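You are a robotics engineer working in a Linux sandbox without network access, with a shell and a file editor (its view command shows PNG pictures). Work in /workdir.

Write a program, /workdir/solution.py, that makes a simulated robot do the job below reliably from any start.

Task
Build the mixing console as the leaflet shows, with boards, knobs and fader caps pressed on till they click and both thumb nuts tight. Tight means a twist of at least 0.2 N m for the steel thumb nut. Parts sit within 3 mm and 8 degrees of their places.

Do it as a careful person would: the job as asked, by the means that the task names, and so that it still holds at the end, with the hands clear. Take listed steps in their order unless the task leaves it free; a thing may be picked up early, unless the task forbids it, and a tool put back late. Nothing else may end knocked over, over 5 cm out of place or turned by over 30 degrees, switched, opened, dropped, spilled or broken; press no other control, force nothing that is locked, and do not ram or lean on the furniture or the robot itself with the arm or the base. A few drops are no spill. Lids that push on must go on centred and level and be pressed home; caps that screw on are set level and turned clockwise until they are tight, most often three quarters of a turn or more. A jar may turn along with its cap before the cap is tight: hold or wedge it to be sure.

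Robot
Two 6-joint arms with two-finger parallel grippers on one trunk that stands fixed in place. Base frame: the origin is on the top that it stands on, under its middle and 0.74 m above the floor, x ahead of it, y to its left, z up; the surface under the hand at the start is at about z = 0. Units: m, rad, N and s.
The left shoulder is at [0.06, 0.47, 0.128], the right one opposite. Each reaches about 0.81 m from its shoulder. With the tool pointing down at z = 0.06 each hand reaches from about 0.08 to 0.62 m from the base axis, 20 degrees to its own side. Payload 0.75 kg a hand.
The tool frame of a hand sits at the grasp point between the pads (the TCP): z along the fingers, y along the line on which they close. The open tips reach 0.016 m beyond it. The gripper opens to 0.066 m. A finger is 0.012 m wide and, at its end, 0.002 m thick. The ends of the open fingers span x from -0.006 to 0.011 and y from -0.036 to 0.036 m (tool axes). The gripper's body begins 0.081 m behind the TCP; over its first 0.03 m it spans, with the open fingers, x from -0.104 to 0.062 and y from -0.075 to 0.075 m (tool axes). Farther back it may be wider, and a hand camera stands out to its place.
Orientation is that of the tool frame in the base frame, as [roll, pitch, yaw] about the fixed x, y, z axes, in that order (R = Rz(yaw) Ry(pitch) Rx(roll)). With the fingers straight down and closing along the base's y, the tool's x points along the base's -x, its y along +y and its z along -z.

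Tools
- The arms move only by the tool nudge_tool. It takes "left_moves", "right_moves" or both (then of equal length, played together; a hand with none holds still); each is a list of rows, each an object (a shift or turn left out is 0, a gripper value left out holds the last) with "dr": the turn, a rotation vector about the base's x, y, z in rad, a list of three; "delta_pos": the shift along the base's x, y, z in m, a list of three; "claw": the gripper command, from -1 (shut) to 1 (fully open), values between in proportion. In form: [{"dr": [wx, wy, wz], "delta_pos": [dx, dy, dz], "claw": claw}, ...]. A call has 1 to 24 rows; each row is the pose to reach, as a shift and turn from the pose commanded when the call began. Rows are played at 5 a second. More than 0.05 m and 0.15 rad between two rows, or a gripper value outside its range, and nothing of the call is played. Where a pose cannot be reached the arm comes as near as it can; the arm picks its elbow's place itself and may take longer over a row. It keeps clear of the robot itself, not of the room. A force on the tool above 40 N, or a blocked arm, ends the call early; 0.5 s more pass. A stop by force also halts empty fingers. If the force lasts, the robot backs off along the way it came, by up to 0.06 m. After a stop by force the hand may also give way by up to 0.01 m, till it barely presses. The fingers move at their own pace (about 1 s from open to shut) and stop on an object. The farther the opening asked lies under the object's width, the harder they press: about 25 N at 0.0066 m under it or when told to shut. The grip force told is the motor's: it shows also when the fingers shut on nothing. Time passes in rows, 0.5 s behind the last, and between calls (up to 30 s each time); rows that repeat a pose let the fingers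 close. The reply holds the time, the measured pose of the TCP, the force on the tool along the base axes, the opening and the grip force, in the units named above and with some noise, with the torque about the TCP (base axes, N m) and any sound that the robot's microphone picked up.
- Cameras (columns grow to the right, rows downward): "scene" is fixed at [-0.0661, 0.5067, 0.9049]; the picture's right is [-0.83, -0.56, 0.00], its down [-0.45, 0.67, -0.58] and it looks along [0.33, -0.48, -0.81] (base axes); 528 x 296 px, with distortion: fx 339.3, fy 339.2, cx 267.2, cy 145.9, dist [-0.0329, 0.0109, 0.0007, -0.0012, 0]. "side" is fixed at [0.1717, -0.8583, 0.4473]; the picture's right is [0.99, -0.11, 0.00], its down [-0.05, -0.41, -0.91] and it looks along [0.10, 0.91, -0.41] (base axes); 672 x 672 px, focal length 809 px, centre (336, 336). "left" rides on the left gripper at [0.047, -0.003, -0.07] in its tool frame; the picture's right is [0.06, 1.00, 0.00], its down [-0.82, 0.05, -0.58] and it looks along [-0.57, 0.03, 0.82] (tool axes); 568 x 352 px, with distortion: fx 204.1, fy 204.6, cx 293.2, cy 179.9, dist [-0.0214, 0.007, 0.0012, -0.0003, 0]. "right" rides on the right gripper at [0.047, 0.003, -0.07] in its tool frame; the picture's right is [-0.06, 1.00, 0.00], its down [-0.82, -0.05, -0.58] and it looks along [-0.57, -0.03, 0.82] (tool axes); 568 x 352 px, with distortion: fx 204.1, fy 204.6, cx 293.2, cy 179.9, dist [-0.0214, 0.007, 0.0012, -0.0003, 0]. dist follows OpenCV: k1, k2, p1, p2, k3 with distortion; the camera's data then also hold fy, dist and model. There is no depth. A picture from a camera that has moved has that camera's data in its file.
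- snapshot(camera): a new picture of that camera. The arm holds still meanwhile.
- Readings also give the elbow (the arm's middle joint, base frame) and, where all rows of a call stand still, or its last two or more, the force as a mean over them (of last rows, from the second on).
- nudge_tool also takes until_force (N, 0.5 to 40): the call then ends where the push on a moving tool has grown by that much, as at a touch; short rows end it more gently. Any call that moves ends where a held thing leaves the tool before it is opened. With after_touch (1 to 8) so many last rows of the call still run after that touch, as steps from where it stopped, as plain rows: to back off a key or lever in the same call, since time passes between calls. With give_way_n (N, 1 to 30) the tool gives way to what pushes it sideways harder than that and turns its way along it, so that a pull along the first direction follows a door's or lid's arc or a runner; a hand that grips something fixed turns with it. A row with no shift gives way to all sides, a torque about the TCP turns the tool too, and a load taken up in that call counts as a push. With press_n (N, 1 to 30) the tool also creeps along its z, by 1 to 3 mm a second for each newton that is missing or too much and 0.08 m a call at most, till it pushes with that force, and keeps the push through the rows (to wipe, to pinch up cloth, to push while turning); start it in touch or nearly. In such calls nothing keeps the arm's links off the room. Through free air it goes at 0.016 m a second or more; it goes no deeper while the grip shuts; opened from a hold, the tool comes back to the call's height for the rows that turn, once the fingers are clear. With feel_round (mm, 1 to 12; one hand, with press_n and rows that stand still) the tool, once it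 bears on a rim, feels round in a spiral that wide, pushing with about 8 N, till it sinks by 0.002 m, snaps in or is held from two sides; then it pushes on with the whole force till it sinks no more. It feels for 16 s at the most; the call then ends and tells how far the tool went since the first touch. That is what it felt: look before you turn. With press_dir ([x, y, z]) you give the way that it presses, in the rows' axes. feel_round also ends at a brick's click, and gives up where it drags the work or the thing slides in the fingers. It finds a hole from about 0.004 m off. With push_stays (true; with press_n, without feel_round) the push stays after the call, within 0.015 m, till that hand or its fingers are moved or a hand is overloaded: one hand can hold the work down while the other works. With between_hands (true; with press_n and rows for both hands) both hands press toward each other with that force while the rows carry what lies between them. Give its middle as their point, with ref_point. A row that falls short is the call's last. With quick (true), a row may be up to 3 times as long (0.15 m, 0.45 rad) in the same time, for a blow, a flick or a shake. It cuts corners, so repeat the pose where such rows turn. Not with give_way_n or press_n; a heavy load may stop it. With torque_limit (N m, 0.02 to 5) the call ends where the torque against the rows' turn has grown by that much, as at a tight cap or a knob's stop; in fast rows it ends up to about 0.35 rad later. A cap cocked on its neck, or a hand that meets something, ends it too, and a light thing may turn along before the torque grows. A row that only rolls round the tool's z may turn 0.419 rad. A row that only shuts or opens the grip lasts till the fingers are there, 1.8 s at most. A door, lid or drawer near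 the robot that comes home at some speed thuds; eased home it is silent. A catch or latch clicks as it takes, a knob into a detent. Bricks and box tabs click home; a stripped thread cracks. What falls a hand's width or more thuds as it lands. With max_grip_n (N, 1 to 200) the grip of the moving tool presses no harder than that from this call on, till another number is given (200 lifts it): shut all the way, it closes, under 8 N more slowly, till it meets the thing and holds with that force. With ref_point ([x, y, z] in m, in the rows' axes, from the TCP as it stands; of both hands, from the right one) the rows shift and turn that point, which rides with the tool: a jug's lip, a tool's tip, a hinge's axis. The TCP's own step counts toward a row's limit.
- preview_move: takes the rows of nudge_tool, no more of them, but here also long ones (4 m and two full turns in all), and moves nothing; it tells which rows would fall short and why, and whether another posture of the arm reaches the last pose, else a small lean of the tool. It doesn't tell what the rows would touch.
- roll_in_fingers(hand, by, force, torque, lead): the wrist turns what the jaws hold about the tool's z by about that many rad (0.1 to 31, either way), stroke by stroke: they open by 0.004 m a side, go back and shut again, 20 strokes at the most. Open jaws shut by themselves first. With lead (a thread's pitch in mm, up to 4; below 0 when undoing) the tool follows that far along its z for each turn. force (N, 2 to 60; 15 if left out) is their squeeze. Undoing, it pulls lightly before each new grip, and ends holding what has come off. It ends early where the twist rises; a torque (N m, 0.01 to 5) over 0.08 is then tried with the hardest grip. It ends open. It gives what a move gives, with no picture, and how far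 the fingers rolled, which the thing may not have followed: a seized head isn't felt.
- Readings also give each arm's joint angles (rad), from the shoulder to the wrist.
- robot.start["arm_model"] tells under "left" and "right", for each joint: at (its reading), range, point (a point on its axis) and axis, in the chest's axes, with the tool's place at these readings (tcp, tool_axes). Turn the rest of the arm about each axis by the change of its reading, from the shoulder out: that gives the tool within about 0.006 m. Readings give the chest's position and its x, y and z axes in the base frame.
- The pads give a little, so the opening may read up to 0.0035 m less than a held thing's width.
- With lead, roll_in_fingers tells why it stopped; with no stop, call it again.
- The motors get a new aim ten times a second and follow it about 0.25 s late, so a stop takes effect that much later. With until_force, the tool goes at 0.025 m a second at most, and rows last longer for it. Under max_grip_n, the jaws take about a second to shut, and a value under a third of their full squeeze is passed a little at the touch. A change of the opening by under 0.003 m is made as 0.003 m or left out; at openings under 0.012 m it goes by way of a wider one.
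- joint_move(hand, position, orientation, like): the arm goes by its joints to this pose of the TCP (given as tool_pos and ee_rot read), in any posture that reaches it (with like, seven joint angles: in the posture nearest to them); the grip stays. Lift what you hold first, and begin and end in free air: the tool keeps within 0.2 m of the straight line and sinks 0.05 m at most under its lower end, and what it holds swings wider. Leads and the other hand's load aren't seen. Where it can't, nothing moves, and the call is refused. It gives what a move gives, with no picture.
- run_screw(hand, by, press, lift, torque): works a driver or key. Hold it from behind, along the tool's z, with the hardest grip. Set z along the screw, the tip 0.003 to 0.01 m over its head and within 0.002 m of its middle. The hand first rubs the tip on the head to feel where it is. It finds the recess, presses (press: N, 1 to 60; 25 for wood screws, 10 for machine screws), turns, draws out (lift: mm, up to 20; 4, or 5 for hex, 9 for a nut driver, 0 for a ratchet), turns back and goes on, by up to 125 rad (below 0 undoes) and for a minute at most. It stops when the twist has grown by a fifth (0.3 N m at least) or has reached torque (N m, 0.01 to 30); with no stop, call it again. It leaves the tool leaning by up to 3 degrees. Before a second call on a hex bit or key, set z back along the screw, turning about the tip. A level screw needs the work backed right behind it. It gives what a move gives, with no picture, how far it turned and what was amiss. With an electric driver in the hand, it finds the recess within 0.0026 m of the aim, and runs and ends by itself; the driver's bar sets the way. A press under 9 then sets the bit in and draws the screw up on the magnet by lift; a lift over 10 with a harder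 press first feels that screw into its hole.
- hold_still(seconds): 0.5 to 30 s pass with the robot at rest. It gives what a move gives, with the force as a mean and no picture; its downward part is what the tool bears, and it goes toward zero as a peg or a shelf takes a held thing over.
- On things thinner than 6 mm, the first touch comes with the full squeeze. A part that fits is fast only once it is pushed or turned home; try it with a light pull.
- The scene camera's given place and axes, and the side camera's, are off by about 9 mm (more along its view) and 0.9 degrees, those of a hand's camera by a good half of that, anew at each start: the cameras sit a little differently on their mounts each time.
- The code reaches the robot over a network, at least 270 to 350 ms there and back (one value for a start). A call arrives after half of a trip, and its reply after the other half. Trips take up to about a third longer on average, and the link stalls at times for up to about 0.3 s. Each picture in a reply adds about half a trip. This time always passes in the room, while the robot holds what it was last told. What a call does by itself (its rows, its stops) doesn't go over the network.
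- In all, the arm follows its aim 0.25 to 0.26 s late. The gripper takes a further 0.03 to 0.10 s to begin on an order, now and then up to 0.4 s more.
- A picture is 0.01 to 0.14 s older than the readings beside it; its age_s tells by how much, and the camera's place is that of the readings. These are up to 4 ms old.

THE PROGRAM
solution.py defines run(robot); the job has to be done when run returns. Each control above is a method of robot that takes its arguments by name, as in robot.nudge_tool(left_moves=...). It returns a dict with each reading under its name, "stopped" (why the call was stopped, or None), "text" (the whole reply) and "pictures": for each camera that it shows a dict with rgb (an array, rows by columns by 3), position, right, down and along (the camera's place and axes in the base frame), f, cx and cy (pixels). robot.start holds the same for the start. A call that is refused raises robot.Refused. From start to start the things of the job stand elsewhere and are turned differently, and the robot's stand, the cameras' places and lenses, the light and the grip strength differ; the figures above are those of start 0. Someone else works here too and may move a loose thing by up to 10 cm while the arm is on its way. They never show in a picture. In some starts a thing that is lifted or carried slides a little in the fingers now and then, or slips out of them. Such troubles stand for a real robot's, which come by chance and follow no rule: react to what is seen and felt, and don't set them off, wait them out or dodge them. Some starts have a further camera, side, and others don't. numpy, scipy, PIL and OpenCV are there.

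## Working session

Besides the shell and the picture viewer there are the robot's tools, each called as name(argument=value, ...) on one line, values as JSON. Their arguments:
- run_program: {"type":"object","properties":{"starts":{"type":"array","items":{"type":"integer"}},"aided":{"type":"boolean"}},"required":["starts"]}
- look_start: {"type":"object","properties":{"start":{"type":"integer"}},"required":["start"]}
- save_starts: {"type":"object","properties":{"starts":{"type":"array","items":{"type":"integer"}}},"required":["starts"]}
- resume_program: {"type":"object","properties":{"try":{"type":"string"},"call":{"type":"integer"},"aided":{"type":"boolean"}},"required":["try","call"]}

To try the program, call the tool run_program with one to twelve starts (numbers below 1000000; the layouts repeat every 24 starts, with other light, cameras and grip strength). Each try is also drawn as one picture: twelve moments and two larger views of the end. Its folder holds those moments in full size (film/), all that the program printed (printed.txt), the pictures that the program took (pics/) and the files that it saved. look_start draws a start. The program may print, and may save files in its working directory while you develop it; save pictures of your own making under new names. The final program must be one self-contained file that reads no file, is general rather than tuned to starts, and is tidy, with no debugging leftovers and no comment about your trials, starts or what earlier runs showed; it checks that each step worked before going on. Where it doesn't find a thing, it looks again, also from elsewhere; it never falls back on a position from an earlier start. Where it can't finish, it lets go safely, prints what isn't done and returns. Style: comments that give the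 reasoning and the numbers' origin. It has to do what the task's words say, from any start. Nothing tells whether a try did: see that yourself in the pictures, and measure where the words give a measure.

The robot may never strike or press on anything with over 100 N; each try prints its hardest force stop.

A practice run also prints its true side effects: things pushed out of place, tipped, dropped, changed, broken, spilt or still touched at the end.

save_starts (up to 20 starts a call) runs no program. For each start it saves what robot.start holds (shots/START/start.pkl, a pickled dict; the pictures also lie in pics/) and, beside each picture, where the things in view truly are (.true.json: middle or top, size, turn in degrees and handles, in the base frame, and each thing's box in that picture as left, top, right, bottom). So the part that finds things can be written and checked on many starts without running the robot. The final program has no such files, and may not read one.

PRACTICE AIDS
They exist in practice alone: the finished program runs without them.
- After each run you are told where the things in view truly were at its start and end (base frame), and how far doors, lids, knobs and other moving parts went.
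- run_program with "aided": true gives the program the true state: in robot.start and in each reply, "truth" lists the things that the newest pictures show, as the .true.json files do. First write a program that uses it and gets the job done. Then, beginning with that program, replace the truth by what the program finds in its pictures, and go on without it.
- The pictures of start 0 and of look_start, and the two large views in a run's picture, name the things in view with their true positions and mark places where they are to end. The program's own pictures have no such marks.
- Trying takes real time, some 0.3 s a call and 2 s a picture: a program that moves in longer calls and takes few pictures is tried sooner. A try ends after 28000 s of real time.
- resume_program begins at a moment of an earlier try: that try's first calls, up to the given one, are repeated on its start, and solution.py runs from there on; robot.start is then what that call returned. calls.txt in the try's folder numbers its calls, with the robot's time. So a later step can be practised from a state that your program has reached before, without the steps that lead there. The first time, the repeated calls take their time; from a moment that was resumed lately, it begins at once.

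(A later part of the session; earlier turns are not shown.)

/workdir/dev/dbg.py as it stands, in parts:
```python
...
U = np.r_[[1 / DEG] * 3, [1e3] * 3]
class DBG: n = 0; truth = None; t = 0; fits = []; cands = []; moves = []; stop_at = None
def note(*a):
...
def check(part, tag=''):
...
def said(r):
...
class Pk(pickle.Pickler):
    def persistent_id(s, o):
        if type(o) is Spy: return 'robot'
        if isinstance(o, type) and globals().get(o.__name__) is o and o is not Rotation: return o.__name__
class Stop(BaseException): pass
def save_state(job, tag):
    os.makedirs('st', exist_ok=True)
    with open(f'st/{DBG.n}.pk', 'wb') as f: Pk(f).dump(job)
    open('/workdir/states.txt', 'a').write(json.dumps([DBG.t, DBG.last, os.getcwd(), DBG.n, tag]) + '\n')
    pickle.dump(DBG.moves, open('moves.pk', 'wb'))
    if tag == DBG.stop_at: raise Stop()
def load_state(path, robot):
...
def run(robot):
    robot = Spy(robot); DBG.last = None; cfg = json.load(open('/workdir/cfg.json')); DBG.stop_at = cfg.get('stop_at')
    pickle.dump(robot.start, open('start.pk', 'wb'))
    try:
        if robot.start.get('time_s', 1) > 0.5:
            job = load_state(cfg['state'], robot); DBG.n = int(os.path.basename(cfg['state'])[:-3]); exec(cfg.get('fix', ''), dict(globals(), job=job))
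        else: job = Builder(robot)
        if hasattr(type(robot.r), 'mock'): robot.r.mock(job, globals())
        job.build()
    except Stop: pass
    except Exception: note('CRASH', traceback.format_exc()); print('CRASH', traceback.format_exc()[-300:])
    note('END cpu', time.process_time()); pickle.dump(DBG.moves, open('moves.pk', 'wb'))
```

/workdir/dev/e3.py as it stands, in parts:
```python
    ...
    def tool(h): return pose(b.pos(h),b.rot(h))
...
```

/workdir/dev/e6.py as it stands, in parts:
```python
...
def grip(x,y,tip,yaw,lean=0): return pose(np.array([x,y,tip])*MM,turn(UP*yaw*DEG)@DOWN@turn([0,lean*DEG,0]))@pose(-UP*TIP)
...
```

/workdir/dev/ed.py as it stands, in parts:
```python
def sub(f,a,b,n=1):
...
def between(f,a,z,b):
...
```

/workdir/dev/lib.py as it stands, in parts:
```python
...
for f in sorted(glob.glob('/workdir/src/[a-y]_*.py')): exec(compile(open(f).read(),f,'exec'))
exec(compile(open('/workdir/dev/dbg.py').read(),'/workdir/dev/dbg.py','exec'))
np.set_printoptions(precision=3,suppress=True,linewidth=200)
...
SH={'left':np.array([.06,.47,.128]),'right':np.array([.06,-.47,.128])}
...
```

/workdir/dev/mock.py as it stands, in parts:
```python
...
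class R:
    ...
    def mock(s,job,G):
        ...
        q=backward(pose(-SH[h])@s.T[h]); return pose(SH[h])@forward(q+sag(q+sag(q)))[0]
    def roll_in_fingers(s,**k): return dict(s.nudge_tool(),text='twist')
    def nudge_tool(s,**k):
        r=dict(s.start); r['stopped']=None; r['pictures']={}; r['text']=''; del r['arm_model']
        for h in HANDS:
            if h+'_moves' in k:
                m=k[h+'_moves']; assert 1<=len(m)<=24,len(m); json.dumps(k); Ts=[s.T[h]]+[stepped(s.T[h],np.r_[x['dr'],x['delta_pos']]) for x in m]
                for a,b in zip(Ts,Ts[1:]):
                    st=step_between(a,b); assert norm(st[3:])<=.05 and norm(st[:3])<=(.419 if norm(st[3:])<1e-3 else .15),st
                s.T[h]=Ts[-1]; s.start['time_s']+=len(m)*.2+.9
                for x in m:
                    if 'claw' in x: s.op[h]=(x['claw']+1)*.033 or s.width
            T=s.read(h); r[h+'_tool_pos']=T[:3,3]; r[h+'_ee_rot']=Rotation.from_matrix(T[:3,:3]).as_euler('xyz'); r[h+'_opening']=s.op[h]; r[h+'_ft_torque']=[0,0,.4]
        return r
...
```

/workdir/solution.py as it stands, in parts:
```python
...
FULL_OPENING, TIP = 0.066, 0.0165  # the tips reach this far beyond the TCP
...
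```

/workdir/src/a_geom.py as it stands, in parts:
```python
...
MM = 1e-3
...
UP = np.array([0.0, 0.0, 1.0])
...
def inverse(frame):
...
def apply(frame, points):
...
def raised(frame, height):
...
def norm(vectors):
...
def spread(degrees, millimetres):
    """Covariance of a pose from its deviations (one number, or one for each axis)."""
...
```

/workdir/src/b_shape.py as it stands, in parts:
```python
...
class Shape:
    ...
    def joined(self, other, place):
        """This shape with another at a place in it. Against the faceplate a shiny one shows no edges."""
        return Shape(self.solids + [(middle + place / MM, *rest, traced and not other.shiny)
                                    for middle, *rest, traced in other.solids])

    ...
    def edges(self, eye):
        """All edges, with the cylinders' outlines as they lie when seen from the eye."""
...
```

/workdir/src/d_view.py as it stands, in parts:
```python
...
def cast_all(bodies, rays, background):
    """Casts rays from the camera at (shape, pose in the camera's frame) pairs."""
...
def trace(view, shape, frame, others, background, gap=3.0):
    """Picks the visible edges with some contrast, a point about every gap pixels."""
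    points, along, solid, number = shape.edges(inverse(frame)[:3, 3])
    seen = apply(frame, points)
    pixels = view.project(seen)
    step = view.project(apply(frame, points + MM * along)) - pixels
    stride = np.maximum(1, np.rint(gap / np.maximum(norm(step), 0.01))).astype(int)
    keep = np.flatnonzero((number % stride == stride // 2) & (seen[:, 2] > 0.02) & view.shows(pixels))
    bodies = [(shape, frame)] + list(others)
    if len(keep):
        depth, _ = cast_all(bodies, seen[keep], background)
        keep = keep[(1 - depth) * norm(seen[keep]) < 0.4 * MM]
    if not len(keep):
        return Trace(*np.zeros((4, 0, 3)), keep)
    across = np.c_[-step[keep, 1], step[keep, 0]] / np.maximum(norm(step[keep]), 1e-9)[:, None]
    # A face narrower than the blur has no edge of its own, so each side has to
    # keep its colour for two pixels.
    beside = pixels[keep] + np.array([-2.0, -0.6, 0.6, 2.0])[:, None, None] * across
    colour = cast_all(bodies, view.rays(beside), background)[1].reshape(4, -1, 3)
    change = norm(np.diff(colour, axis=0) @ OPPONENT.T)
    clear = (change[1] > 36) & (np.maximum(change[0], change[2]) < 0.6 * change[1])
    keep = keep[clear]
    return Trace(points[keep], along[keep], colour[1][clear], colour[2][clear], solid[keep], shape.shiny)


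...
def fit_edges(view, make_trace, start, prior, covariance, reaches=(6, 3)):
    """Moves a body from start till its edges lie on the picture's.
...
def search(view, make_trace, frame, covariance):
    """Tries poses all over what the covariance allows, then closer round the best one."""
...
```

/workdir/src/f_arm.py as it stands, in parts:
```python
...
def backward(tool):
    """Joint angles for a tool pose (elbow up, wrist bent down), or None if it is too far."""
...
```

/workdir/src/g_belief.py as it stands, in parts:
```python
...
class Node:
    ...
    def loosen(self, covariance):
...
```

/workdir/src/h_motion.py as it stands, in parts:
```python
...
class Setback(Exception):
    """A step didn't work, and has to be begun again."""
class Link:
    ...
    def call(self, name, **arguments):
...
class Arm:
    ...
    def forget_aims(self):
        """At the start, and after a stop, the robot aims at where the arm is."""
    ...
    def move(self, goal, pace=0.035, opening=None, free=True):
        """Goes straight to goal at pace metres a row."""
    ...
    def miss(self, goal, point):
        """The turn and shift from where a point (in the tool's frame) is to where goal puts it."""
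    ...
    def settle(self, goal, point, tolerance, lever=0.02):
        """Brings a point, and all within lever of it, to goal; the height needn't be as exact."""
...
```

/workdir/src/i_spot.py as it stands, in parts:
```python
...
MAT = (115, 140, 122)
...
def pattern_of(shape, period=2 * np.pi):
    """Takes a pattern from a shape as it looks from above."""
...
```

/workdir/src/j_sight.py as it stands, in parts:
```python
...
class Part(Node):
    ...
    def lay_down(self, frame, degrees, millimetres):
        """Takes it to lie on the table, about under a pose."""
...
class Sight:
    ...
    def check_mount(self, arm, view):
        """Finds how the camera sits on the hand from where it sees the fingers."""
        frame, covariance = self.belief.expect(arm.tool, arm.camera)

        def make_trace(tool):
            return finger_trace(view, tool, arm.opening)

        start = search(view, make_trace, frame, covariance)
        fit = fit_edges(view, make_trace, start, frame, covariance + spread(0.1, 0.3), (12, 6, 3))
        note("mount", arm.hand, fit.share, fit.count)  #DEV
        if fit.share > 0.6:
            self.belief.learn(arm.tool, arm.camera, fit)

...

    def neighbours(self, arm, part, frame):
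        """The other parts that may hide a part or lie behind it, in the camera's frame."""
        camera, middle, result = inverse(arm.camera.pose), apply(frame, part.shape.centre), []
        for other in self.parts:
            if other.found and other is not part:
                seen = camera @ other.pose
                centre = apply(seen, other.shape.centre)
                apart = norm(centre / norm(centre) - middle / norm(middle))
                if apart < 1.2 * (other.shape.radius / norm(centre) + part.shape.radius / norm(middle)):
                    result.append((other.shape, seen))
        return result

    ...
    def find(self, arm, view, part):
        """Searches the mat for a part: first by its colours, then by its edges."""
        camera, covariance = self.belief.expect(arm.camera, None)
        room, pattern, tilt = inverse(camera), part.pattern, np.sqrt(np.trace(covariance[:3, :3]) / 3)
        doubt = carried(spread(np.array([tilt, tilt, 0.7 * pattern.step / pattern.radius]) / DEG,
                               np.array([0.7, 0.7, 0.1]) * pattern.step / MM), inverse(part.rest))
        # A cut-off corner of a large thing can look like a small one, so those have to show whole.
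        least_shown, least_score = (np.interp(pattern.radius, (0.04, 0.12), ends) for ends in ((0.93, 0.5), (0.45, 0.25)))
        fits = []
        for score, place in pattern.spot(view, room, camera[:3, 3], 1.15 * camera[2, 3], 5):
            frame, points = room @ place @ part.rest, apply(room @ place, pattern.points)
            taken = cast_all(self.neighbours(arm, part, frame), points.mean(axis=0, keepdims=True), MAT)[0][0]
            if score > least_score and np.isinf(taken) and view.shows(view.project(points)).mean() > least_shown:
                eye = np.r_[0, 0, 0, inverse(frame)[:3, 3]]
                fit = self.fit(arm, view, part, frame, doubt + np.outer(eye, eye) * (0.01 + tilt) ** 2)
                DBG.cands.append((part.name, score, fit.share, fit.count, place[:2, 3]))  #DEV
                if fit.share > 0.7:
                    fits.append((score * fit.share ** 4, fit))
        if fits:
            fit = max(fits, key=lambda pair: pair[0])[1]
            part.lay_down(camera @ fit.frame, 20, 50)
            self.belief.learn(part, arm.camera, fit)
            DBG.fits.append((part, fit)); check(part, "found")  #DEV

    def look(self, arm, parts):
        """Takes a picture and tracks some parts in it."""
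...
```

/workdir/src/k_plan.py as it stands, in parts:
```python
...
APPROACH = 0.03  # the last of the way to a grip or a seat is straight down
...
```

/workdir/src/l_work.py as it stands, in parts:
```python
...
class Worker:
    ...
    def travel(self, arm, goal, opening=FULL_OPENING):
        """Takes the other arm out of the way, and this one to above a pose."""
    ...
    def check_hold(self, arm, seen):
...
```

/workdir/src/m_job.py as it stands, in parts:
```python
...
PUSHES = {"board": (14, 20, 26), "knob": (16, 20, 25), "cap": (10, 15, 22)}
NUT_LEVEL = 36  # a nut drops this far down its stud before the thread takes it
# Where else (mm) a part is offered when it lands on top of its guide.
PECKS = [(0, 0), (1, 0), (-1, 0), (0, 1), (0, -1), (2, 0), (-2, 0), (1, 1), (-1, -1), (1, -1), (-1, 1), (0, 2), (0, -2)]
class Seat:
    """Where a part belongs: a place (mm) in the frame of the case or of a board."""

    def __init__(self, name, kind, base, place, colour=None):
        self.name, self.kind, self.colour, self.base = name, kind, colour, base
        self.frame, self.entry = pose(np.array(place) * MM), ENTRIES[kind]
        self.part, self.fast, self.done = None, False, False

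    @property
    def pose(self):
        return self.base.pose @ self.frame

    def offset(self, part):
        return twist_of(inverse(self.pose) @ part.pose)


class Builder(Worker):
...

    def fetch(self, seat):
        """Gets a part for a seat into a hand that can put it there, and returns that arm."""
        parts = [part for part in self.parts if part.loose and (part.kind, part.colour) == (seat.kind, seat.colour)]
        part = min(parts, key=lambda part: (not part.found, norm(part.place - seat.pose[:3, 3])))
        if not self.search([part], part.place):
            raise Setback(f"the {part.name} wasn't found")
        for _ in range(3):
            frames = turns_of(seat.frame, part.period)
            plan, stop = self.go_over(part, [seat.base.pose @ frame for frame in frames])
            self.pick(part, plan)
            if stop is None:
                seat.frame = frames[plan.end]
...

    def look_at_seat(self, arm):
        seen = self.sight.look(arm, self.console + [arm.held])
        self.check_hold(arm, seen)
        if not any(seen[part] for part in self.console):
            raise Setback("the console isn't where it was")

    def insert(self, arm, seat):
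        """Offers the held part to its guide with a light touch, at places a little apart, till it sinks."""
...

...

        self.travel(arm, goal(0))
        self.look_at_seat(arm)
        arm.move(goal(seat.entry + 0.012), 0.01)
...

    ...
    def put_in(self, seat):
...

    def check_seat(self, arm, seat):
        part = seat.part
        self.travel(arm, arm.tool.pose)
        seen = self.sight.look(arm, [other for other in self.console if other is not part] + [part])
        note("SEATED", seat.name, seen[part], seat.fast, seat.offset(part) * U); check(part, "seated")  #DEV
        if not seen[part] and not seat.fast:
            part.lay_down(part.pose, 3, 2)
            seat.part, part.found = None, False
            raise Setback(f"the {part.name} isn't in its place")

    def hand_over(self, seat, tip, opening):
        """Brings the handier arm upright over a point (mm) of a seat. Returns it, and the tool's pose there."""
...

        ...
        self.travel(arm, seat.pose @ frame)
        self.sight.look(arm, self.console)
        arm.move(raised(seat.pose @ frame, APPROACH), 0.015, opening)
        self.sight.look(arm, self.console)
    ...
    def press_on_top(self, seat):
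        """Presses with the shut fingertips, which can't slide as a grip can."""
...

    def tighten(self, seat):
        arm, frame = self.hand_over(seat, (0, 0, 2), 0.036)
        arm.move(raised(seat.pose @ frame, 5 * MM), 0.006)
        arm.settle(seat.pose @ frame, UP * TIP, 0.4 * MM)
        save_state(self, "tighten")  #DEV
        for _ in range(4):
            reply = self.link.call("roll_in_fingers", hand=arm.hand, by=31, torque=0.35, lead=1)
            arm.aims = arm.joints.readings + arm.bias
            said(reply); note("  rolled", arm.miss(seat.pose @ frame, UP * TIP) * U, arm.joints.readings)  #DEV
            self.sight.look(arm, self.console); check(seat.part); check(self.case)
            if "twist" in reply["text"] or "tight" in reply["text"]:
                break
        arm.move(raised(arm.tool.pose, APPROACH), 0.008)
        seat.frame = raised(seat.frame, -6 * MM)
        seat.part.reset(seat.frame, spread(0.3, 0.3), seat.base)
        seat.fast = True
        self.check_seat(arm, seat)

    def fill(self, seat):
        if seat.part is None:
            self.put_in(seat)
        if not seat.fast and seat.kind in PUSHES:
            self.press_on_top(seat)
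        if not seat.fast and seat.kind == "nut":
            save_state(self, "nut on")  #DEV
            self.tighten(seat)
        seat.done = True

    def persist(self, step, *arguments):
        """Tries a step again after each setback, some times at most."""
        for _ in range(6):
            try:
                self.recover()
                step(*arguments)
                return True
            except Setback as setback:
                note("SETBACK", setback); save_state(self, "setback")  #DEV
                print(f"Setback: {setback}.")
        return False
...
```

View /workdir/v/a.png

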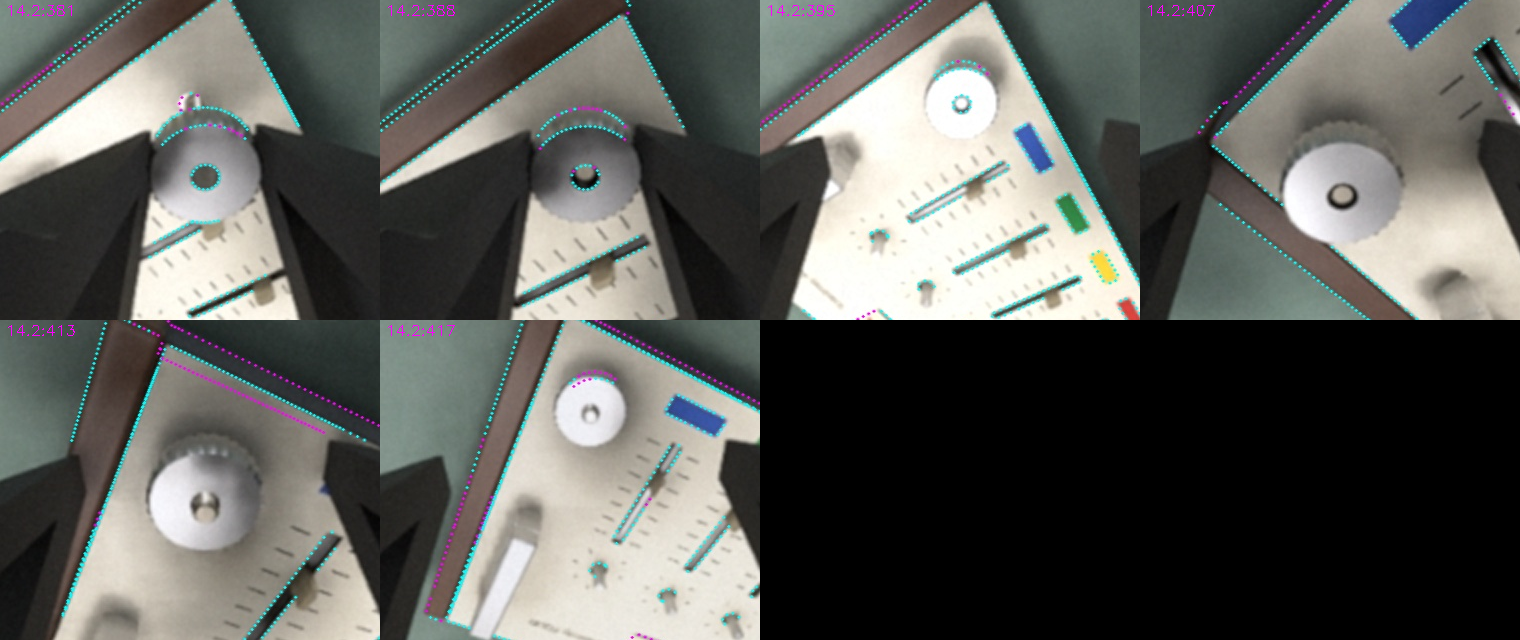

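```bash
cd /workdir/dev && python3 - <<'E'
from ed import *
f='src/d_view.py'
sub(f,"clear = (change[1] > 36) &","clear = (change[1] > (1 if shape.shiny else 36)) &")
f='src/b_shape.py'
sub(f,"Against the faceplate a shiny one shows no edges.","A shiny one's colours are too unsure to trace.")
f='src/j_sight.py'
between(f,'    def neighbours(','        start = search(view, make_trace, frame, covariance)\n        fit = fit_edges(view, make_trace, start, frame, 2','''    def join(self, part, whole):
        """From now on a part is seen as a piece of another."""
        whole.shape = whole.shape.joined(part.shape, apply(inverse(whole.pose), part.place))
        whole.pattern = pattern_of(whole.shape)
        self.parts.remove(part)

    def neighbours(self, arm, part, frame):
        """The other parts that may hide a part or lie behind it, with their poses in the camera's frame."""
        camera, middle, result = inverse(arm.camera.pose), apply(frame, part.shape.centre), []
        for other in self.parts:
            if other.found and other is not part:
                seen = camera @ other.pose
                centre = apply(seen, other.shape.centre)
                apart = norm(centre / norm(centre) - middle / norm(middle))
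                if apart < 1.2 * (other.shape.radius / norm(centre) + part.shape.radius / norm(middle)):
                    result.append((other, seen))
        return result

    def fit(self, arm, view, part, frame, covariance):
        others = self.neighbours(arm, part, frame)

        def make_trace(guess):
            # Most of an error is the camera's, so all that isn't in the hand shares it.
            shared = guess @ inverse(frame)
            bodies = [(other.shape, seen if arm.held in (part, other) else shared @ seen) for other, seen in others]
            return trace(view, part.shape, guess, bodies, MAT)

''')
sub(f,'''            taken = cast_all(self.neighbours(arm, part, frame), points.mean(axis=0, keepdims=True), MAT)[0][0]
''','''            bodies = [(other.shape, seen) for other, seen in self.neighbours(arm, part, frame)]
            taken = cast_all(bodies, points.mean(axis=0, keepdims=True), MAT)[0][0]
''')
f='src/m_job.py'
between(f,'    @property\n    def console','    def fetch','')
sub(f,'''        seen = self.sight.look(arm, self.console + [arm.held])
        self.check_hold(arm, seen)
        if not any(seen[part] for part in self.console):
            raise Setback("the console isn't where it was")
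''','''        seen = self.sight.look(arm, [self.case, part])
        if arm.held:
            self.check_hold(arm, seen)
        if not seen[self.case]:
            self.case.found = False
            raise Setback("the console isn't where it was")
        return seen[part]
''')
sub(f,'def look_at_seat(self, arm):','def look_at_console(self, arm, part):')
sub(f,'self.look_at_seat(arm)','self.look_at_console(arm, part)',9)
between(f,'    def check_seat(','    def hand_over','''    def check_seat(self, arm, seat):
        part = seat.part
        self.travel(arm, arm.tool.pose)
        seen = self.look_at_console(arm, part)
        note("SEATED", seat.name, seen, seat.fast, seat.offset(part) * U); check(part, "seated")  #DEV
        if not seen and not seat.fast:
            part.lay_down(part.pose, 3, 2)
            seat.part, part.found = None, False
            raise Setback(f"the {part.name} isn't in its place")

''')
sub(f,'        self.sight.look(arm, self.console)\n','        self.look_at_console(arm, seat.part)\n',2)
between(f,'    def tighten(','    def persist','''    def tighten(self, seat):
        """Turns a nut down till the twist is reached twice running, each time with a new grip."""
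        nut, stops = seat.part, 0
        arm, frame = self.hand_over(seat, (0, 0, 5), 0.036)
        save_state(self, "tighten")  #DEV
        for _ in range(10):
            goal = raised(seat.pose @ frame, seat.offset(nut)[5])
            arm.move(raised(goal, 4 * MM), 0.006, 0.036)
            self.look_at_console(arm, nut)
            arm.settle(raised(seat.pose @ frame, seat.offset(nut)[5]), UP * TIP, 0.4 * MM)
            reply = self.link.call("roll_in_fingers", hand=arm.hand, by=19, torque=TIGHT, lead=PITCH)
            arm.forget_aims()
            said(reply); note("  rolled", arm.miss(goal, UP * TIP) * U, arm.joints.readings, arm.opening)  #DEV
            nut.frame = raised(nut.frame, -abs(reply.get("fingers rolled", 0)) / (2 * np.pi) * PITCH * MM)
            nut.loosen(spread(0, [0, 0, 1]))
            self.look_at_console(arm, nut)
            note("  nut", seat.offset(nut) * U); check(nut); check(self.case)  #DEV
            stops = stops + 1 if "torque asked" in str(reply["stopped"]) else 0
            if stops == 2:
                break
        arm.move(raised(arm.tool.pose, APPROACH), 0.008)
        seat.fast = stops == 2
        self.check_seat(arm, seat)

    def fill(self, seat):
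        if not self.search([self.case], self.case.place):
            raise Setback("the console wasn't found")
        if seat.part is None:
            self.put_in(seat)
        if not seat.fast and seat.kind in PUSHES:
            self.press_on_top(seat)
        if not seat.fast and seat.kind == "nut":
            save_state(self, "nut on")  #DEV
            self.tighten(seat)
        self.sight.join(seat.part, self.case)
        seat.done = True

''')
sub(f,'# Where else (mm)','''PITCH = 1  # mm, of the M6 studs
TIGHT = 0.3  # N m: half as much again as is asked for, since the twist is only reckoned from the motors
# Where else (mm)''')
f='dev/dbg.py'
sub(f,"    if tag == DBG.stop_at: raise Stop()","    DBG.setbacks += tag == 'setback'\n    if tag == DBG.stop_at or DBG.setbacks > DBG.limit: raise Stop()")
sub(f,"stop_at = None","stop_at = None; setbacks = 0; limit = 3")
sub(f,"DBG.stop_at = cfg.get('stop_at')","DBG.stop_at = cfg.get('stop_at'); DBG.limit = cfg.get('limit', 3)")
f='dev/mock.py'
sub(f,"return dict(s.nudge_tool(),text='twist')","return dict(s.nudge_tool(),stopped='torque asked',**{'fingers rolled':19})")
sub(f,"r[h+'_opening']=s.op[h];","r[h+'_opening']=s.op[h]; r[h+'_joint angles']=np.insert(backward(pose(-SH[h])@T)*MIRROR[h],2,0);")
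E
cd .. && ./mk && cd dev && python3 mock.py 0 2 5 23
```

```text
0 The console is built.
    [681 1199s cpu 19 relays ['rb', 'n'] routes 0
2 The console is built.
    [468 773s cpu 11 relays [] routes 1
5 The console is built.
    [501 838s cpu 15 relays ['rb', 'n'] routes 0
23 The console is built.
    [472 785s cpu 11 relays [] routes 2
```

run_program(starts=[2,5,23,7], aided=true)

```text
start 2: the program ran to its end; ended at 582 s after 303 calls; force stops 0; side effects: none; picture: runs/015_start2/film.png
truly, at the start (base frame, m): console case middle [0.24, 0.031, 0.024], turned -97.0 degrees; needle meter middle [0.353, -0.343, 0.011], turned -75.0 degrees; faceplate middle [0.244, 0.364, 0.014], turned -93.0 degrees; red channel board middle [0.254, -0.221, 0.016], turned -91.0 degrees; yellow channel board middle [0.201, -0.153, 0.016], turned -87.0 degrees; green channel board middle [0.25, -0.273, 0.016], turned -90.0 degrees; blue channel board middle [0.236, -0.372, 0.016], turned -63.0 degrees; steel thumb nut middle [0.383, -0.085, 0.007], turned -90.0 degrees; steel thumb nut middle [0.386, -0.267, 0.007], turned -89.0 degrees; red fader cap middle [0.344, -0.195, 0.007], turned -98.0 degrees; console knob middle [0.397, 0.24, 0.009], turned -81.0 degrees; yellow fader cap middle [0.391, -0.228, 0.007], turned -104.0 degrees; console knob middle [0.481, 0.28, 0.009], turned -69.0 degrees; green fader cap middle [0.34, -0.141, 0.007], turned -126.0 degrees; console knob middle [0.352, 0.207, 0.009], turned -75.0 degrees; blue fader cap middle [0.339, -0.266, 0.007], turned -113.0 degrees
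truly, at the end (base frame, m): console case middle [0.24, 0.029, 0.024], turned -97.0 degrees; needle meter middle [0.298, 0.023, 0.017], turned -97.0 degrees; faceplate middle [0.243, 0.364, 0.014], turned -93.0 degrees; red channel board middle [0.229, 0.091, 0.028], turned -97.0 degrees; yellow channel board middle [0.224, 0.051, 0.028], turned -97.0 degrees; green channel board middle [0.22, 0.011, 0.028], turned -97.0 degrees; blue channel board middle [0.215, -0.028, 0.028], turned -97.0 degrees; steel thumb nut middle [0.383, -0.085, 0.007], turned -90.0 degrees; steel thumb nut middle [0.386, -0.267, 0.007], turned -89.0 degrees; red fader cap middle [0.344, -0.195, 0.007], turned -98.0 degrees; console knob middle [0.397, 0.24, 0.009], turned -81.0 degrees; yellow fader cap middle [0.391, -0.228, 0.007], turned -104.0 degrees; console knob middle [0.481, 0.28, 0.009], turned -69.0 degrees; green fader cap middle [0.34, -0.141, 0.007], turned -126.0 degrees; console knob middle [0.352, 0.207, 0.009], turned -75.0 degrees; blue fader cap middle [0.339, -0.266, 0.007], turned -113.0 degrees
Setback: the meter isn't in the fingers as it should be.
Setback: the console isn't where it was.
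Setback: a way is out of the left arm's reach.

start 5: the program ran to its end; ended at 2284 s after 685 calls; force stops 0; side effects: none; picture: runs/015_start5/film.png
truly, at the start (base frame, m): console case middle [0.29, 0.045, 0.024], turned -92.0 degrees; needle meter middle [0.419, -0.321, 0.011], turned -112.0 degrees; faceplate middle [0.252, 0.343, 0.014], turned -95.0 degrees; red channel board middle [0.234, -0.212, 0.016], turned -97.0 degrees; yellow channel board middle [0.229, -0.148, 0.016], turned -88.0 degrees; green channel board middle [0.215, -0.278, 0.016], turned -81.0 degrees; blue channel board middle [0.259, -0.354, 0.016], turned -75.0 degrees; steel thumb nut middle [0.408, -0.154, 0.007], turned -89.0 degrees; steel thumb nut middle [0.463, -0.179, 0.007], turned -66.0 degrees; red fader cap middle [0.321, -0.17, 0.007], turned -107.0 degrees; console knob middle [0.413, 0.151, 0.009], turned -89.0 degrees; yellow fader cap middle [0.464, -0.24, 0.007], turned -89.0 degrees; console knob middle [0.439, 0.366, 0.009], turned -78.0 degrees; green fader cap middle [0.371, -0.114, 0.007], turned -87.0 degrees; console knob middle [0.399, 0.212, 0.009], turned -85.0 degrees; blue fader cap middle [0.371, -0.257, 0.007], turned -121.0 degrees
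truly, at the end (base frame, m): console case middle [0.296, -0.051, 0.024], turned -87.0 degrees; needle meter middle [0.353, -0.048, 0.017], turned -87.0 degrees; faceplate middle [0.295, -0.052, 0.042], turned -87.0 degrees; red channel board middle [0.275, 0.008, 0.028], turned -87.0 degrees; yellow channel board middle [0.277, -0.032, 0.028], turned -88.0 degrees; green channel board middle [0.279, -0.072, 0.028], turned -87.0 degrees; blue channel board middle [0.281, -0.112, 0.028], turned -87.0 degrees; steel thumb nut middle [0.242, -0.154, 0.037], turned -77.0 degrees; steel thumb nut middle [0.349, 0.051, 0.037], turned -111.0 degrees; red fader cap middle [0.321, -0.191, 0.007], turned -88.0 degrees; console knob middle [0.307, 0.009, 0.041], turned -103.0 degrees; yellow fader cap middle [0.464, -0.24, 0.007], turned -89.0 degrees; console knob middle [0.313, -0.11, 0.041], turned -115.0 degrees; green fader cap middle [0.373, -0.189, 0.007], turned -88.0 degrees; console knob middle [0.309, -0.031, 0.041], turned -117.0 degrees; blue fader cap middle [0.371, -0.257, 0.007], turned -121.0 degrees
Setback: the console isn't where it was.
Setback: a pose is out of the left arm's reach.
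Setback: no arm can take the red cap to its place.

start 23: the program ran to its end; ended at 222 s after 100 calls; force stops 0; side effects: none; picture: runs/015_start23/film.png
truly, at the start (base frame, m): console case middle [0.218, 0.017, 0.024], turned 96.0 degrees; needle meter middle [0.007, 0.243, 0.011], turned 67.0 degrees; faceplate middle [0.217, -0.297, 0.014], turned 94.0 degrees; red channel board middle [0.208, 0.264, 0.016], turned 98.0 degrees; yellow channel board middle [0.205, 0.198, 0.016], turned 86.0 degrees; green channel board middle [0.201, 0.324, 0.016], turned 87.0 degrees; blue channel board middle [0.234, 0.416, 0.016], turned 85.0 degrees; steel thumb nut middle [0.012, 0.135, 0.007], turned 62.0 degrees; steel thumb nut middle [-0.053, 0.237, 0.007], turned 67.0 degrees; red fader cap middle [0.066, 0.182, 0.007], turned 85.0 degrees; console knob middle [-0.018, -0.107, 0.009], turned 71.0 degrees; yellow fader cap middle [0.072, 0.339, 0.007], turned 96.0 degrees; console knob middle [0.065, -0.323, 0.009], turned 82.0 degrees; green fader cap middle [0.063, 0.22, 0.007], turned 112.0 degrees; console knob middle [0.055, -0.152, 0.009], turned 67.0 degrees; blue fader cap middle [0.065, 0.272, 0.007], turned 65.0 degrees
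truly, at the end (base frame, m): console case middle [0.218, 0.017, 0.024], turned 96.0 degrees; needle meter middle [0.007, 0.243, 0.011], turned 67.0 degrees; faceplate middle [0.217, -0.297, 0.014], turned 94.0 degrees; red channel board middle [0.208, 0.264, 0.016], turned 98.0 degrees; yellow channel board middle [0.205, 0.198, 0.016], turned 86.0 degrees; green channel board middle [0.201, 0.324, 0.016], turned 87.0 degrees; blue channel board middle [0.234, 0.416, 0.016], turned 85.0 degrees; steel thumb nut middle [0.012, 0.135, 0.007], turned 62.0 degrees; steel thumb nut middle [-0.053, 0.237, 0.007], turned 67.0 degrees; red fader cap middle [0.066, 0.182, 0.007], turned 85.0 degrees; console knob middle [-0.018, -0.107, 0.009], turned 71.0 degrees; yellow fader cap middle [0.072, 0.339, 0.007], turned 96.0 degrees; console knob middle [0.065, -0.323, 0.009], turned 82.0 degrees; green fader cap middle [0.063, 0.22, 0.007], turned 112.0 degrees; console knob middle [0.055, -0.152, 0.009], turned 67.0 degrees; blue fader cap middle [0.065, 0.272, 0.007], turned 65.0 degrees
Setback: the right arm stopped: stopped in row 6 (right hand): the arm was blocked (upper arm on something outside); the commanded pose is now the measured one.
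Setback: the right arm stopped: stopped in row 6 (right hand): the arm was blocked; the commanded pose is now the measured one.
Setback: the right arm stopped: stopped in row 6 (right hand): the arm was blocked; the commanded pose is now the measured one.

start 7: the program ran to its end; ended at 304 s after 149 calls; force stops 0; side effects: none; picture: runs/015_start7/film.png
truly, at the start (base frame, m): console case middle [0.27, -0.005, 0.024], turned -87.0 degrees; needle meter middle [0.466, -0.386, 0.011], turned -113.0 degrees; faceplate middle [0.246, 0.305, 0.014], turned -104.0 degrees; red channel board middle [0.116, -0.179, 0.016], turned -87.0 degrees; yellow channel board middle [0.251, -0.239, 0.016], turned -103.0 degrees; green channel board middle [0.186, -0.32, 0.016], turned -87.0 degrees; blue channel board middle [0.238, -0.432, 0.016], turned -100.0 degrees; steel thumb nut middle [0.393, -0.194, 0.007], turned -82.0 degrees; steel thumb nut middle [0.393, -0.312, 0.007], turned -107.0 degrees; red fader cap middle [0.385, -0.252, 0.007], turned -77.0 degrees; console knob middle [0.462, 0.135, 0.009], turned -98.0 degrees; yellow fader cap middle [0.31, -0.332, 0.007], turned -96.0 degrees; console knob middle [0.465, 0.293, 0.009], turned -102.0 degrees; green fader cap middle [0.343, -0.188, 0.007], turned -103.0 degrees; console knob middle [0.399, 0.223, 0.009], turned -126.0 degrees; blue fader cap middle [0.277, -0.172, 0.007], turned -65.0 degrees
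truly, at the end (base frame, m): console case middle [0.27, -0.005, 0.024], turned -87.0 degrees; needle meter middle [0.466, -0.386, 0.011], turned -113.0 degrees; faceplate middle [0.246, 0.305, 0.014], turned -104.0 degrees; red channel board middle [0.116, -0.179, 0.016], turned -87.0 degrees; yellow channel board middle [0.251, -0.239, 0.016], turned -103.0 degrees; green channel board middle [0.186, -0.32, 0.016], turned -87.0 degrees; blue channel board middle [0.238, -0.432, 0.016], turned -100.0 degrees; steel thumb nut middle [0.393, -0.194, 0.007], turned -82.0 degrees; steel thumb nut middle [0.393, -0.312, 0.007], turned -107.0 degrees; red fader cap middle [0.385, -0.252, 0.007], turned -77.0 degrees; console knob middle [0.462, 0.135, 0.009], turned -98.0 degrees; yellow fader cap middle [0.31, -0.332, 0.007], turned -96.0 degrees; console knob middle [0.465, 0.293, 0.009], turned -102.0 degrees; green fader cap middle [0.343, -0.188, 0.007], turned -103.0 degrees; console knob middle [0.399, 0.223, 0.009], turned -126.0 degrees; blue fader cap middle [0.277, -0.172, 0.007], turned -65.0 degrees
Setback: the left arm stopped: stopped in row 6 (left hand): the arm was blocked; the commanded pose is now the measured one.
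Setback: the left arm stopped: stopped in row 6 (left hand): the arm was blocked (upper arm on something outside); the commanded pose is now the measured one.
Setback: the left arm stopped: stopped in row 6 (left hand): the arm was blocked (upper arm on something outside); the commanded pose is now the measured one.
```

```bash
cd /workdir && for r in 15.23 15.7; do W=150 ./nt $r 0 200 'SEARCH|SETBACK|PLAN|route|SEAT ' | head -24; done; for r in 15.2 15.5; do W=150 ./nt $r 0 900 'SETBACK|SEAT |GONE|SLID|CRASH|END'; done
```

```text
12 SEARCH [8. 25. 0.] 0.37 True ['leaflet']
15 SEARCH [-5. 25. 0.] 0.37 True ['leaflet']
17 SEARCH [47. -25. 0.] 0.27 True ['plate', 'red board', 'yellow board', 'green board', 'blue board', 'meter', 'red cap', 'yellow cap', 'green cap', '
17 route 31.39 14.0 3
22 SEARCH [34. -25. 0.] 0.27 True ['plate', 'red board', 'yellow board', 'green board', 'blue board', 'meter', 'red cap', 'yellow cap', 'green cap', '
24 SEARCH [21. -25. 0.] 0.27 True ['plate', 'red board', 'yellow board', 'green board', 'blue board', 'meter', 'red cap', 'yellow cap', 'green cap', '
26 SEARCH [8. -25. 0.] 0.27 True ['plate', 'red board', 'yellow board', 'green board', 'blue board', 'meter', 'red cap', 'yellow cap', 'green cap', 'b
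28 SEARCH [-5. -25. 0.] 0.27 True ['red board', 'yellow board', 'green board', 'blue board', 'meter', 'red cap', 'yellow cap', 'green cap', 'blue cap'
30 SEARCH [47. 25. 0.] 0.27 True ['red board', 'yellow board', 'green board', 'blue board', 'meter', 'red cap', 'yellow cap', 'green cap', 'blue cap',
30 route 30.97 14.0 3
31 SETBACK the right arm stopped: stopped in row 6 (right hand): the arm was blocked (upper arm on something outside); the commanded pose is now the m
42 SEARCH [47. -25. 0.] 0.27 True ['red board', 'yellow board', 'green board', 'blue board', 'meter', 'red cap', 'yellow cap', 'green cap', 'blue cap'
45 SEARCH [34. -25. 0.] 0.27 True ['red board', 'yellow board', 'green board', 'blue board', 'meter', 'red cap', 'yellow cap', 'green cap', 'blue cap'
47 SEARCH [21. -25. 0.] 0.27 True ['red board', 'yellow board', 'green board', 'blue board', 'meter', 'red cap', 'yellow cap', 'green cap', 'blue cap'
49 SEARCH [8. -25. 0.] 0.27 True ['red board', 'yellow board', 'green board', 'blue board', 'meter', 'red cap', 'yellow cap', 'green cap', 'blue cap',
51 SEARCH [-5. -25. 0.] 0.27 True ['red board', 'yellow board', 'green board', 'blue board', 'meter', 'red cap', 'yellow cap', 'green cap', 'blue cap'
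53 SEARCH [47. 25. 0.] 0.27 True ['red board', 'yellow board', 'green board', 'blue board', 'meter', 'red cap', 'yellow cap', 'green cap', 'blue cap',
53 route 30.3 14.0 3
54 SETBACK the right arm stopped: stopped in row 6 (right hand): the arm was blocked; the commanded pose is now the measured one
65 SEARCH [47. -25. 0.] 0.27 True ['red board', 'yellow board', 'green board', 'blue board', 'meter', 'red cap', 'yellow cap', 'green cap', 'blue cap'
68 SEARCH [34. -25. 0.] 0.27 True ['red board', 'yellow board', 'green board', 'blue board', 'meter', 'red cap', 'yellow cap', 'green cap', 'blue cap'
70 SEARCH [21. -25. 0.] 0.27 True ['red board', 'yellow board', 'green board', 'blue board', 'meter', 'red cap', 'yellow cap', 'green cap', 'blue cap'
72 SEARCH [8. -25. 0.] 0.27 True ['red board', 'yellow board', 'green board', 'blue board', 'meter', 'red cap', 'yellow cap', 'green cap', 'blue cap',
74 SEARCH [-5. -25. 0.] 0.27 True ['red board', 'yellow board', 'green board', 'blue board', 'meter', 'red cap', 'yellow cap', 'green cap', 'blue cap'
12 SEARCH [47. 25. 0.] 0.37 True ['leaflet']
15 SEARCH [47. -25. 0.] 0.27 True ['plate', 'red board', 'yellow board', 'green board', 'blue board', 'meter', 'red cap', 'yellow cap', 'green cap', '
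18 SEARCH [34. -25. 0.] 0.27 True ['plate', 'red board', 'yellow board', 'green board', 'blue board', 'red cap', 'yellow cap', 'green cap', 'blue cap'
20 SEARCH [21. -25. 0.] 0.27 True ['plate', 'red board', 'yellow board', 'green board', 'blue board', 'red cap', 'yellow cap', 'knob', 'knob', 'knob',
22 SEARCH [8. -25. 0.] 0.27 True ['plate', 'red board', 'yellow board', 'blue board', 'red cap', 'knob', 'knob', 'knob', 'knob']
24 SEARCH [-5. -25. 0.] 0.27 True ['plate', 'red board', 'blue board', 'red cap', 'knob', 'knob', 'knob', 'knob']
26 SEARCH [47. 25. 0.] 0.27 True ['plate', 'red cap', 'knob', 'knob', 'knob', 'knob']
26 route 30.92 14.0 3
31 SEARCH [34. 25. 0.] 0.27 True ['plate', 'red cap', 'knob', 'knob']
33 SEARCH [21. 25. 0.] 0.27 True ['plate', 'red cap', 'knob']
35 SEARCH [8. 25. 0.] 0.27 True ['red cap', 'knob']
37 SEARCH [-5. 25. 0.] 0.27 True ['red cap', 'knob']
38 SETBACK the left arm stopped: stopped in row 6 (left hand): the arm was blocked; the commanded pose is now the measured one
49 SEARCH [47. -25. 0.] 0.27 True ['red cap', 'knob']
49 route 20.21 14.0 3
53 SEARCH [34. -25. 0.] 0.27 True ['red cap', 'knob']
55 SEARCH [21. -25. 0.] 0.27 True ['knob']
57 SEARCH [8. -25. 0.] 0.27 True ['knob']
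59 SEARCH [-5. -25. 0.] 0.27 True ['red board', 'knob']
61 SEARCH [47. 25. 0.] 0.27 True ['knob']
61 route 30.83 14.0 3
66 SEARCH [34. 25. 0.] 0.27 True ['knob']
68 SEARCH [21. 25. 0.] 0.27 True ['knob']
70 SEARCH [8. 25. 0.] 0.27 True ['knob']
37 SEAT meter
73 SETBACK the meter isn't in the fingers as it should be
95 SLID meter 0.99 0.99 14.72 [-2.5 0.1 -0. -0. -0.3 -2.2]
123 SEAT red board
153 SEAT yellow board
166 SLID yellow board 0.89 0.89 29.48 [1.9 -0.6 0.1 0.1 0.3 -3.6]
181 SEAT green board
206 SEAT blue board
237 SEAT faceplate
250 SLID plate 0.33 0.94 555.13 [8. 0.2 0.2 -0.1 3.5 1.]
250 SETBACK the console isn't where it was
303 SETBACK a way is out of the left arm's reach
303 SETBACK a way is out of the left arm's reach
303 END cpu 46.58
48 SEAT meter
76 SEAT red board
127 SEAT yellow board
159 SEAT green board
188 SEAT blue board
217 SEAT faceplate
246 SEAT front thumb nut
297 SLID nut 0.88 0.89 5.15 [0.9 0.8 -0. 0.6 2.6 1.9]
312 SLID case 0.65 0.68 23.12 [-0.2 0. 1.4 1.6 2. -0.1]
323 SLID nut 0.85 0.87 4.79 [-1.3 1.2 0. -1.4 -2.3 2.]
328 SLID case 0.39 0.79 198.83 [0.2 0.4 3.4 -8.3 10.5 -1.1]
335 SETBACK the console isn't where it was
343 SLID nut 0.83 0.94 3.6 [-3.3 3.2 -0.1 1.2 0.3 -3.8]
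353 SLID case 0.77 0.78 21.4 [-0.3 -0.1 -1.5 -2.3 -2.7 -0.3]
358 SLID case 0.8 0.8 3.65 [-0.2 -0.2 -0.8 -0.8 -1.7 -0.1]
360 SLID case 0.34 0.84 49.78 [0.1 0.2 1.1 7.8 -3.5 0.3]
367 SLID case 0.12 0.87 248.26 [0.1 0.2 0.5 14.6 -7.4 0.6]
378 SLID case 0.65 0.94 70.23 [-0.2 -0.1 2.4 5.9 2.2 -0.2]
397 SLID case 0.86 0.88 24.02 [0.1 -0. -1.7 -1.8 -2.1 -0.1]
418 SLID case 0.02 0.85 132.33 [0. 0.1 0.2 8.6 -6.9 0.2]
425 SLID case 0.07 0.68 371.54 [0.6 -0.6 1.3 18. -6.2 1.7]
425 SETBACK a pose is out of the left arm's reach
440 SLID case 0.72 0.72 11.13 [-0.1 -0.2 1.4 1.5 1. 0.1]
445 SLID case 0.66 0.66 3.24 [-0.3 0.4 0.8 1.4 0.4 0.3]
449 SEAT rear thumb nut
516 SLID case 0.21 0.68 187.44 [-0.1 -0.1 -1.6 14.1 -3.7 -0.1]
523 SLID case 0.09 0.8 230.59 [-0.2 -0. -2.9 14.9 -0.1 0.2]
543 SLID case 0.22 0.72 147.88 [-0.1 -0.1 -1.9 13.1 -2.2 -0.1]
550 SLID case 0.18 0.89 121.88 [-0. 0. -2.7 10.9 0.8 0.4]
563 SEAT red board's knob
598 SEAT yellow board's knob
632 SEAT green board's knob
658 SEAT blue board's knob
685 SEAT red fader cap
685 SETBACK no arm can take the red cap to its place
685 SETBACK no arm can take the red cap to its place
685 END cpu 46.58
```

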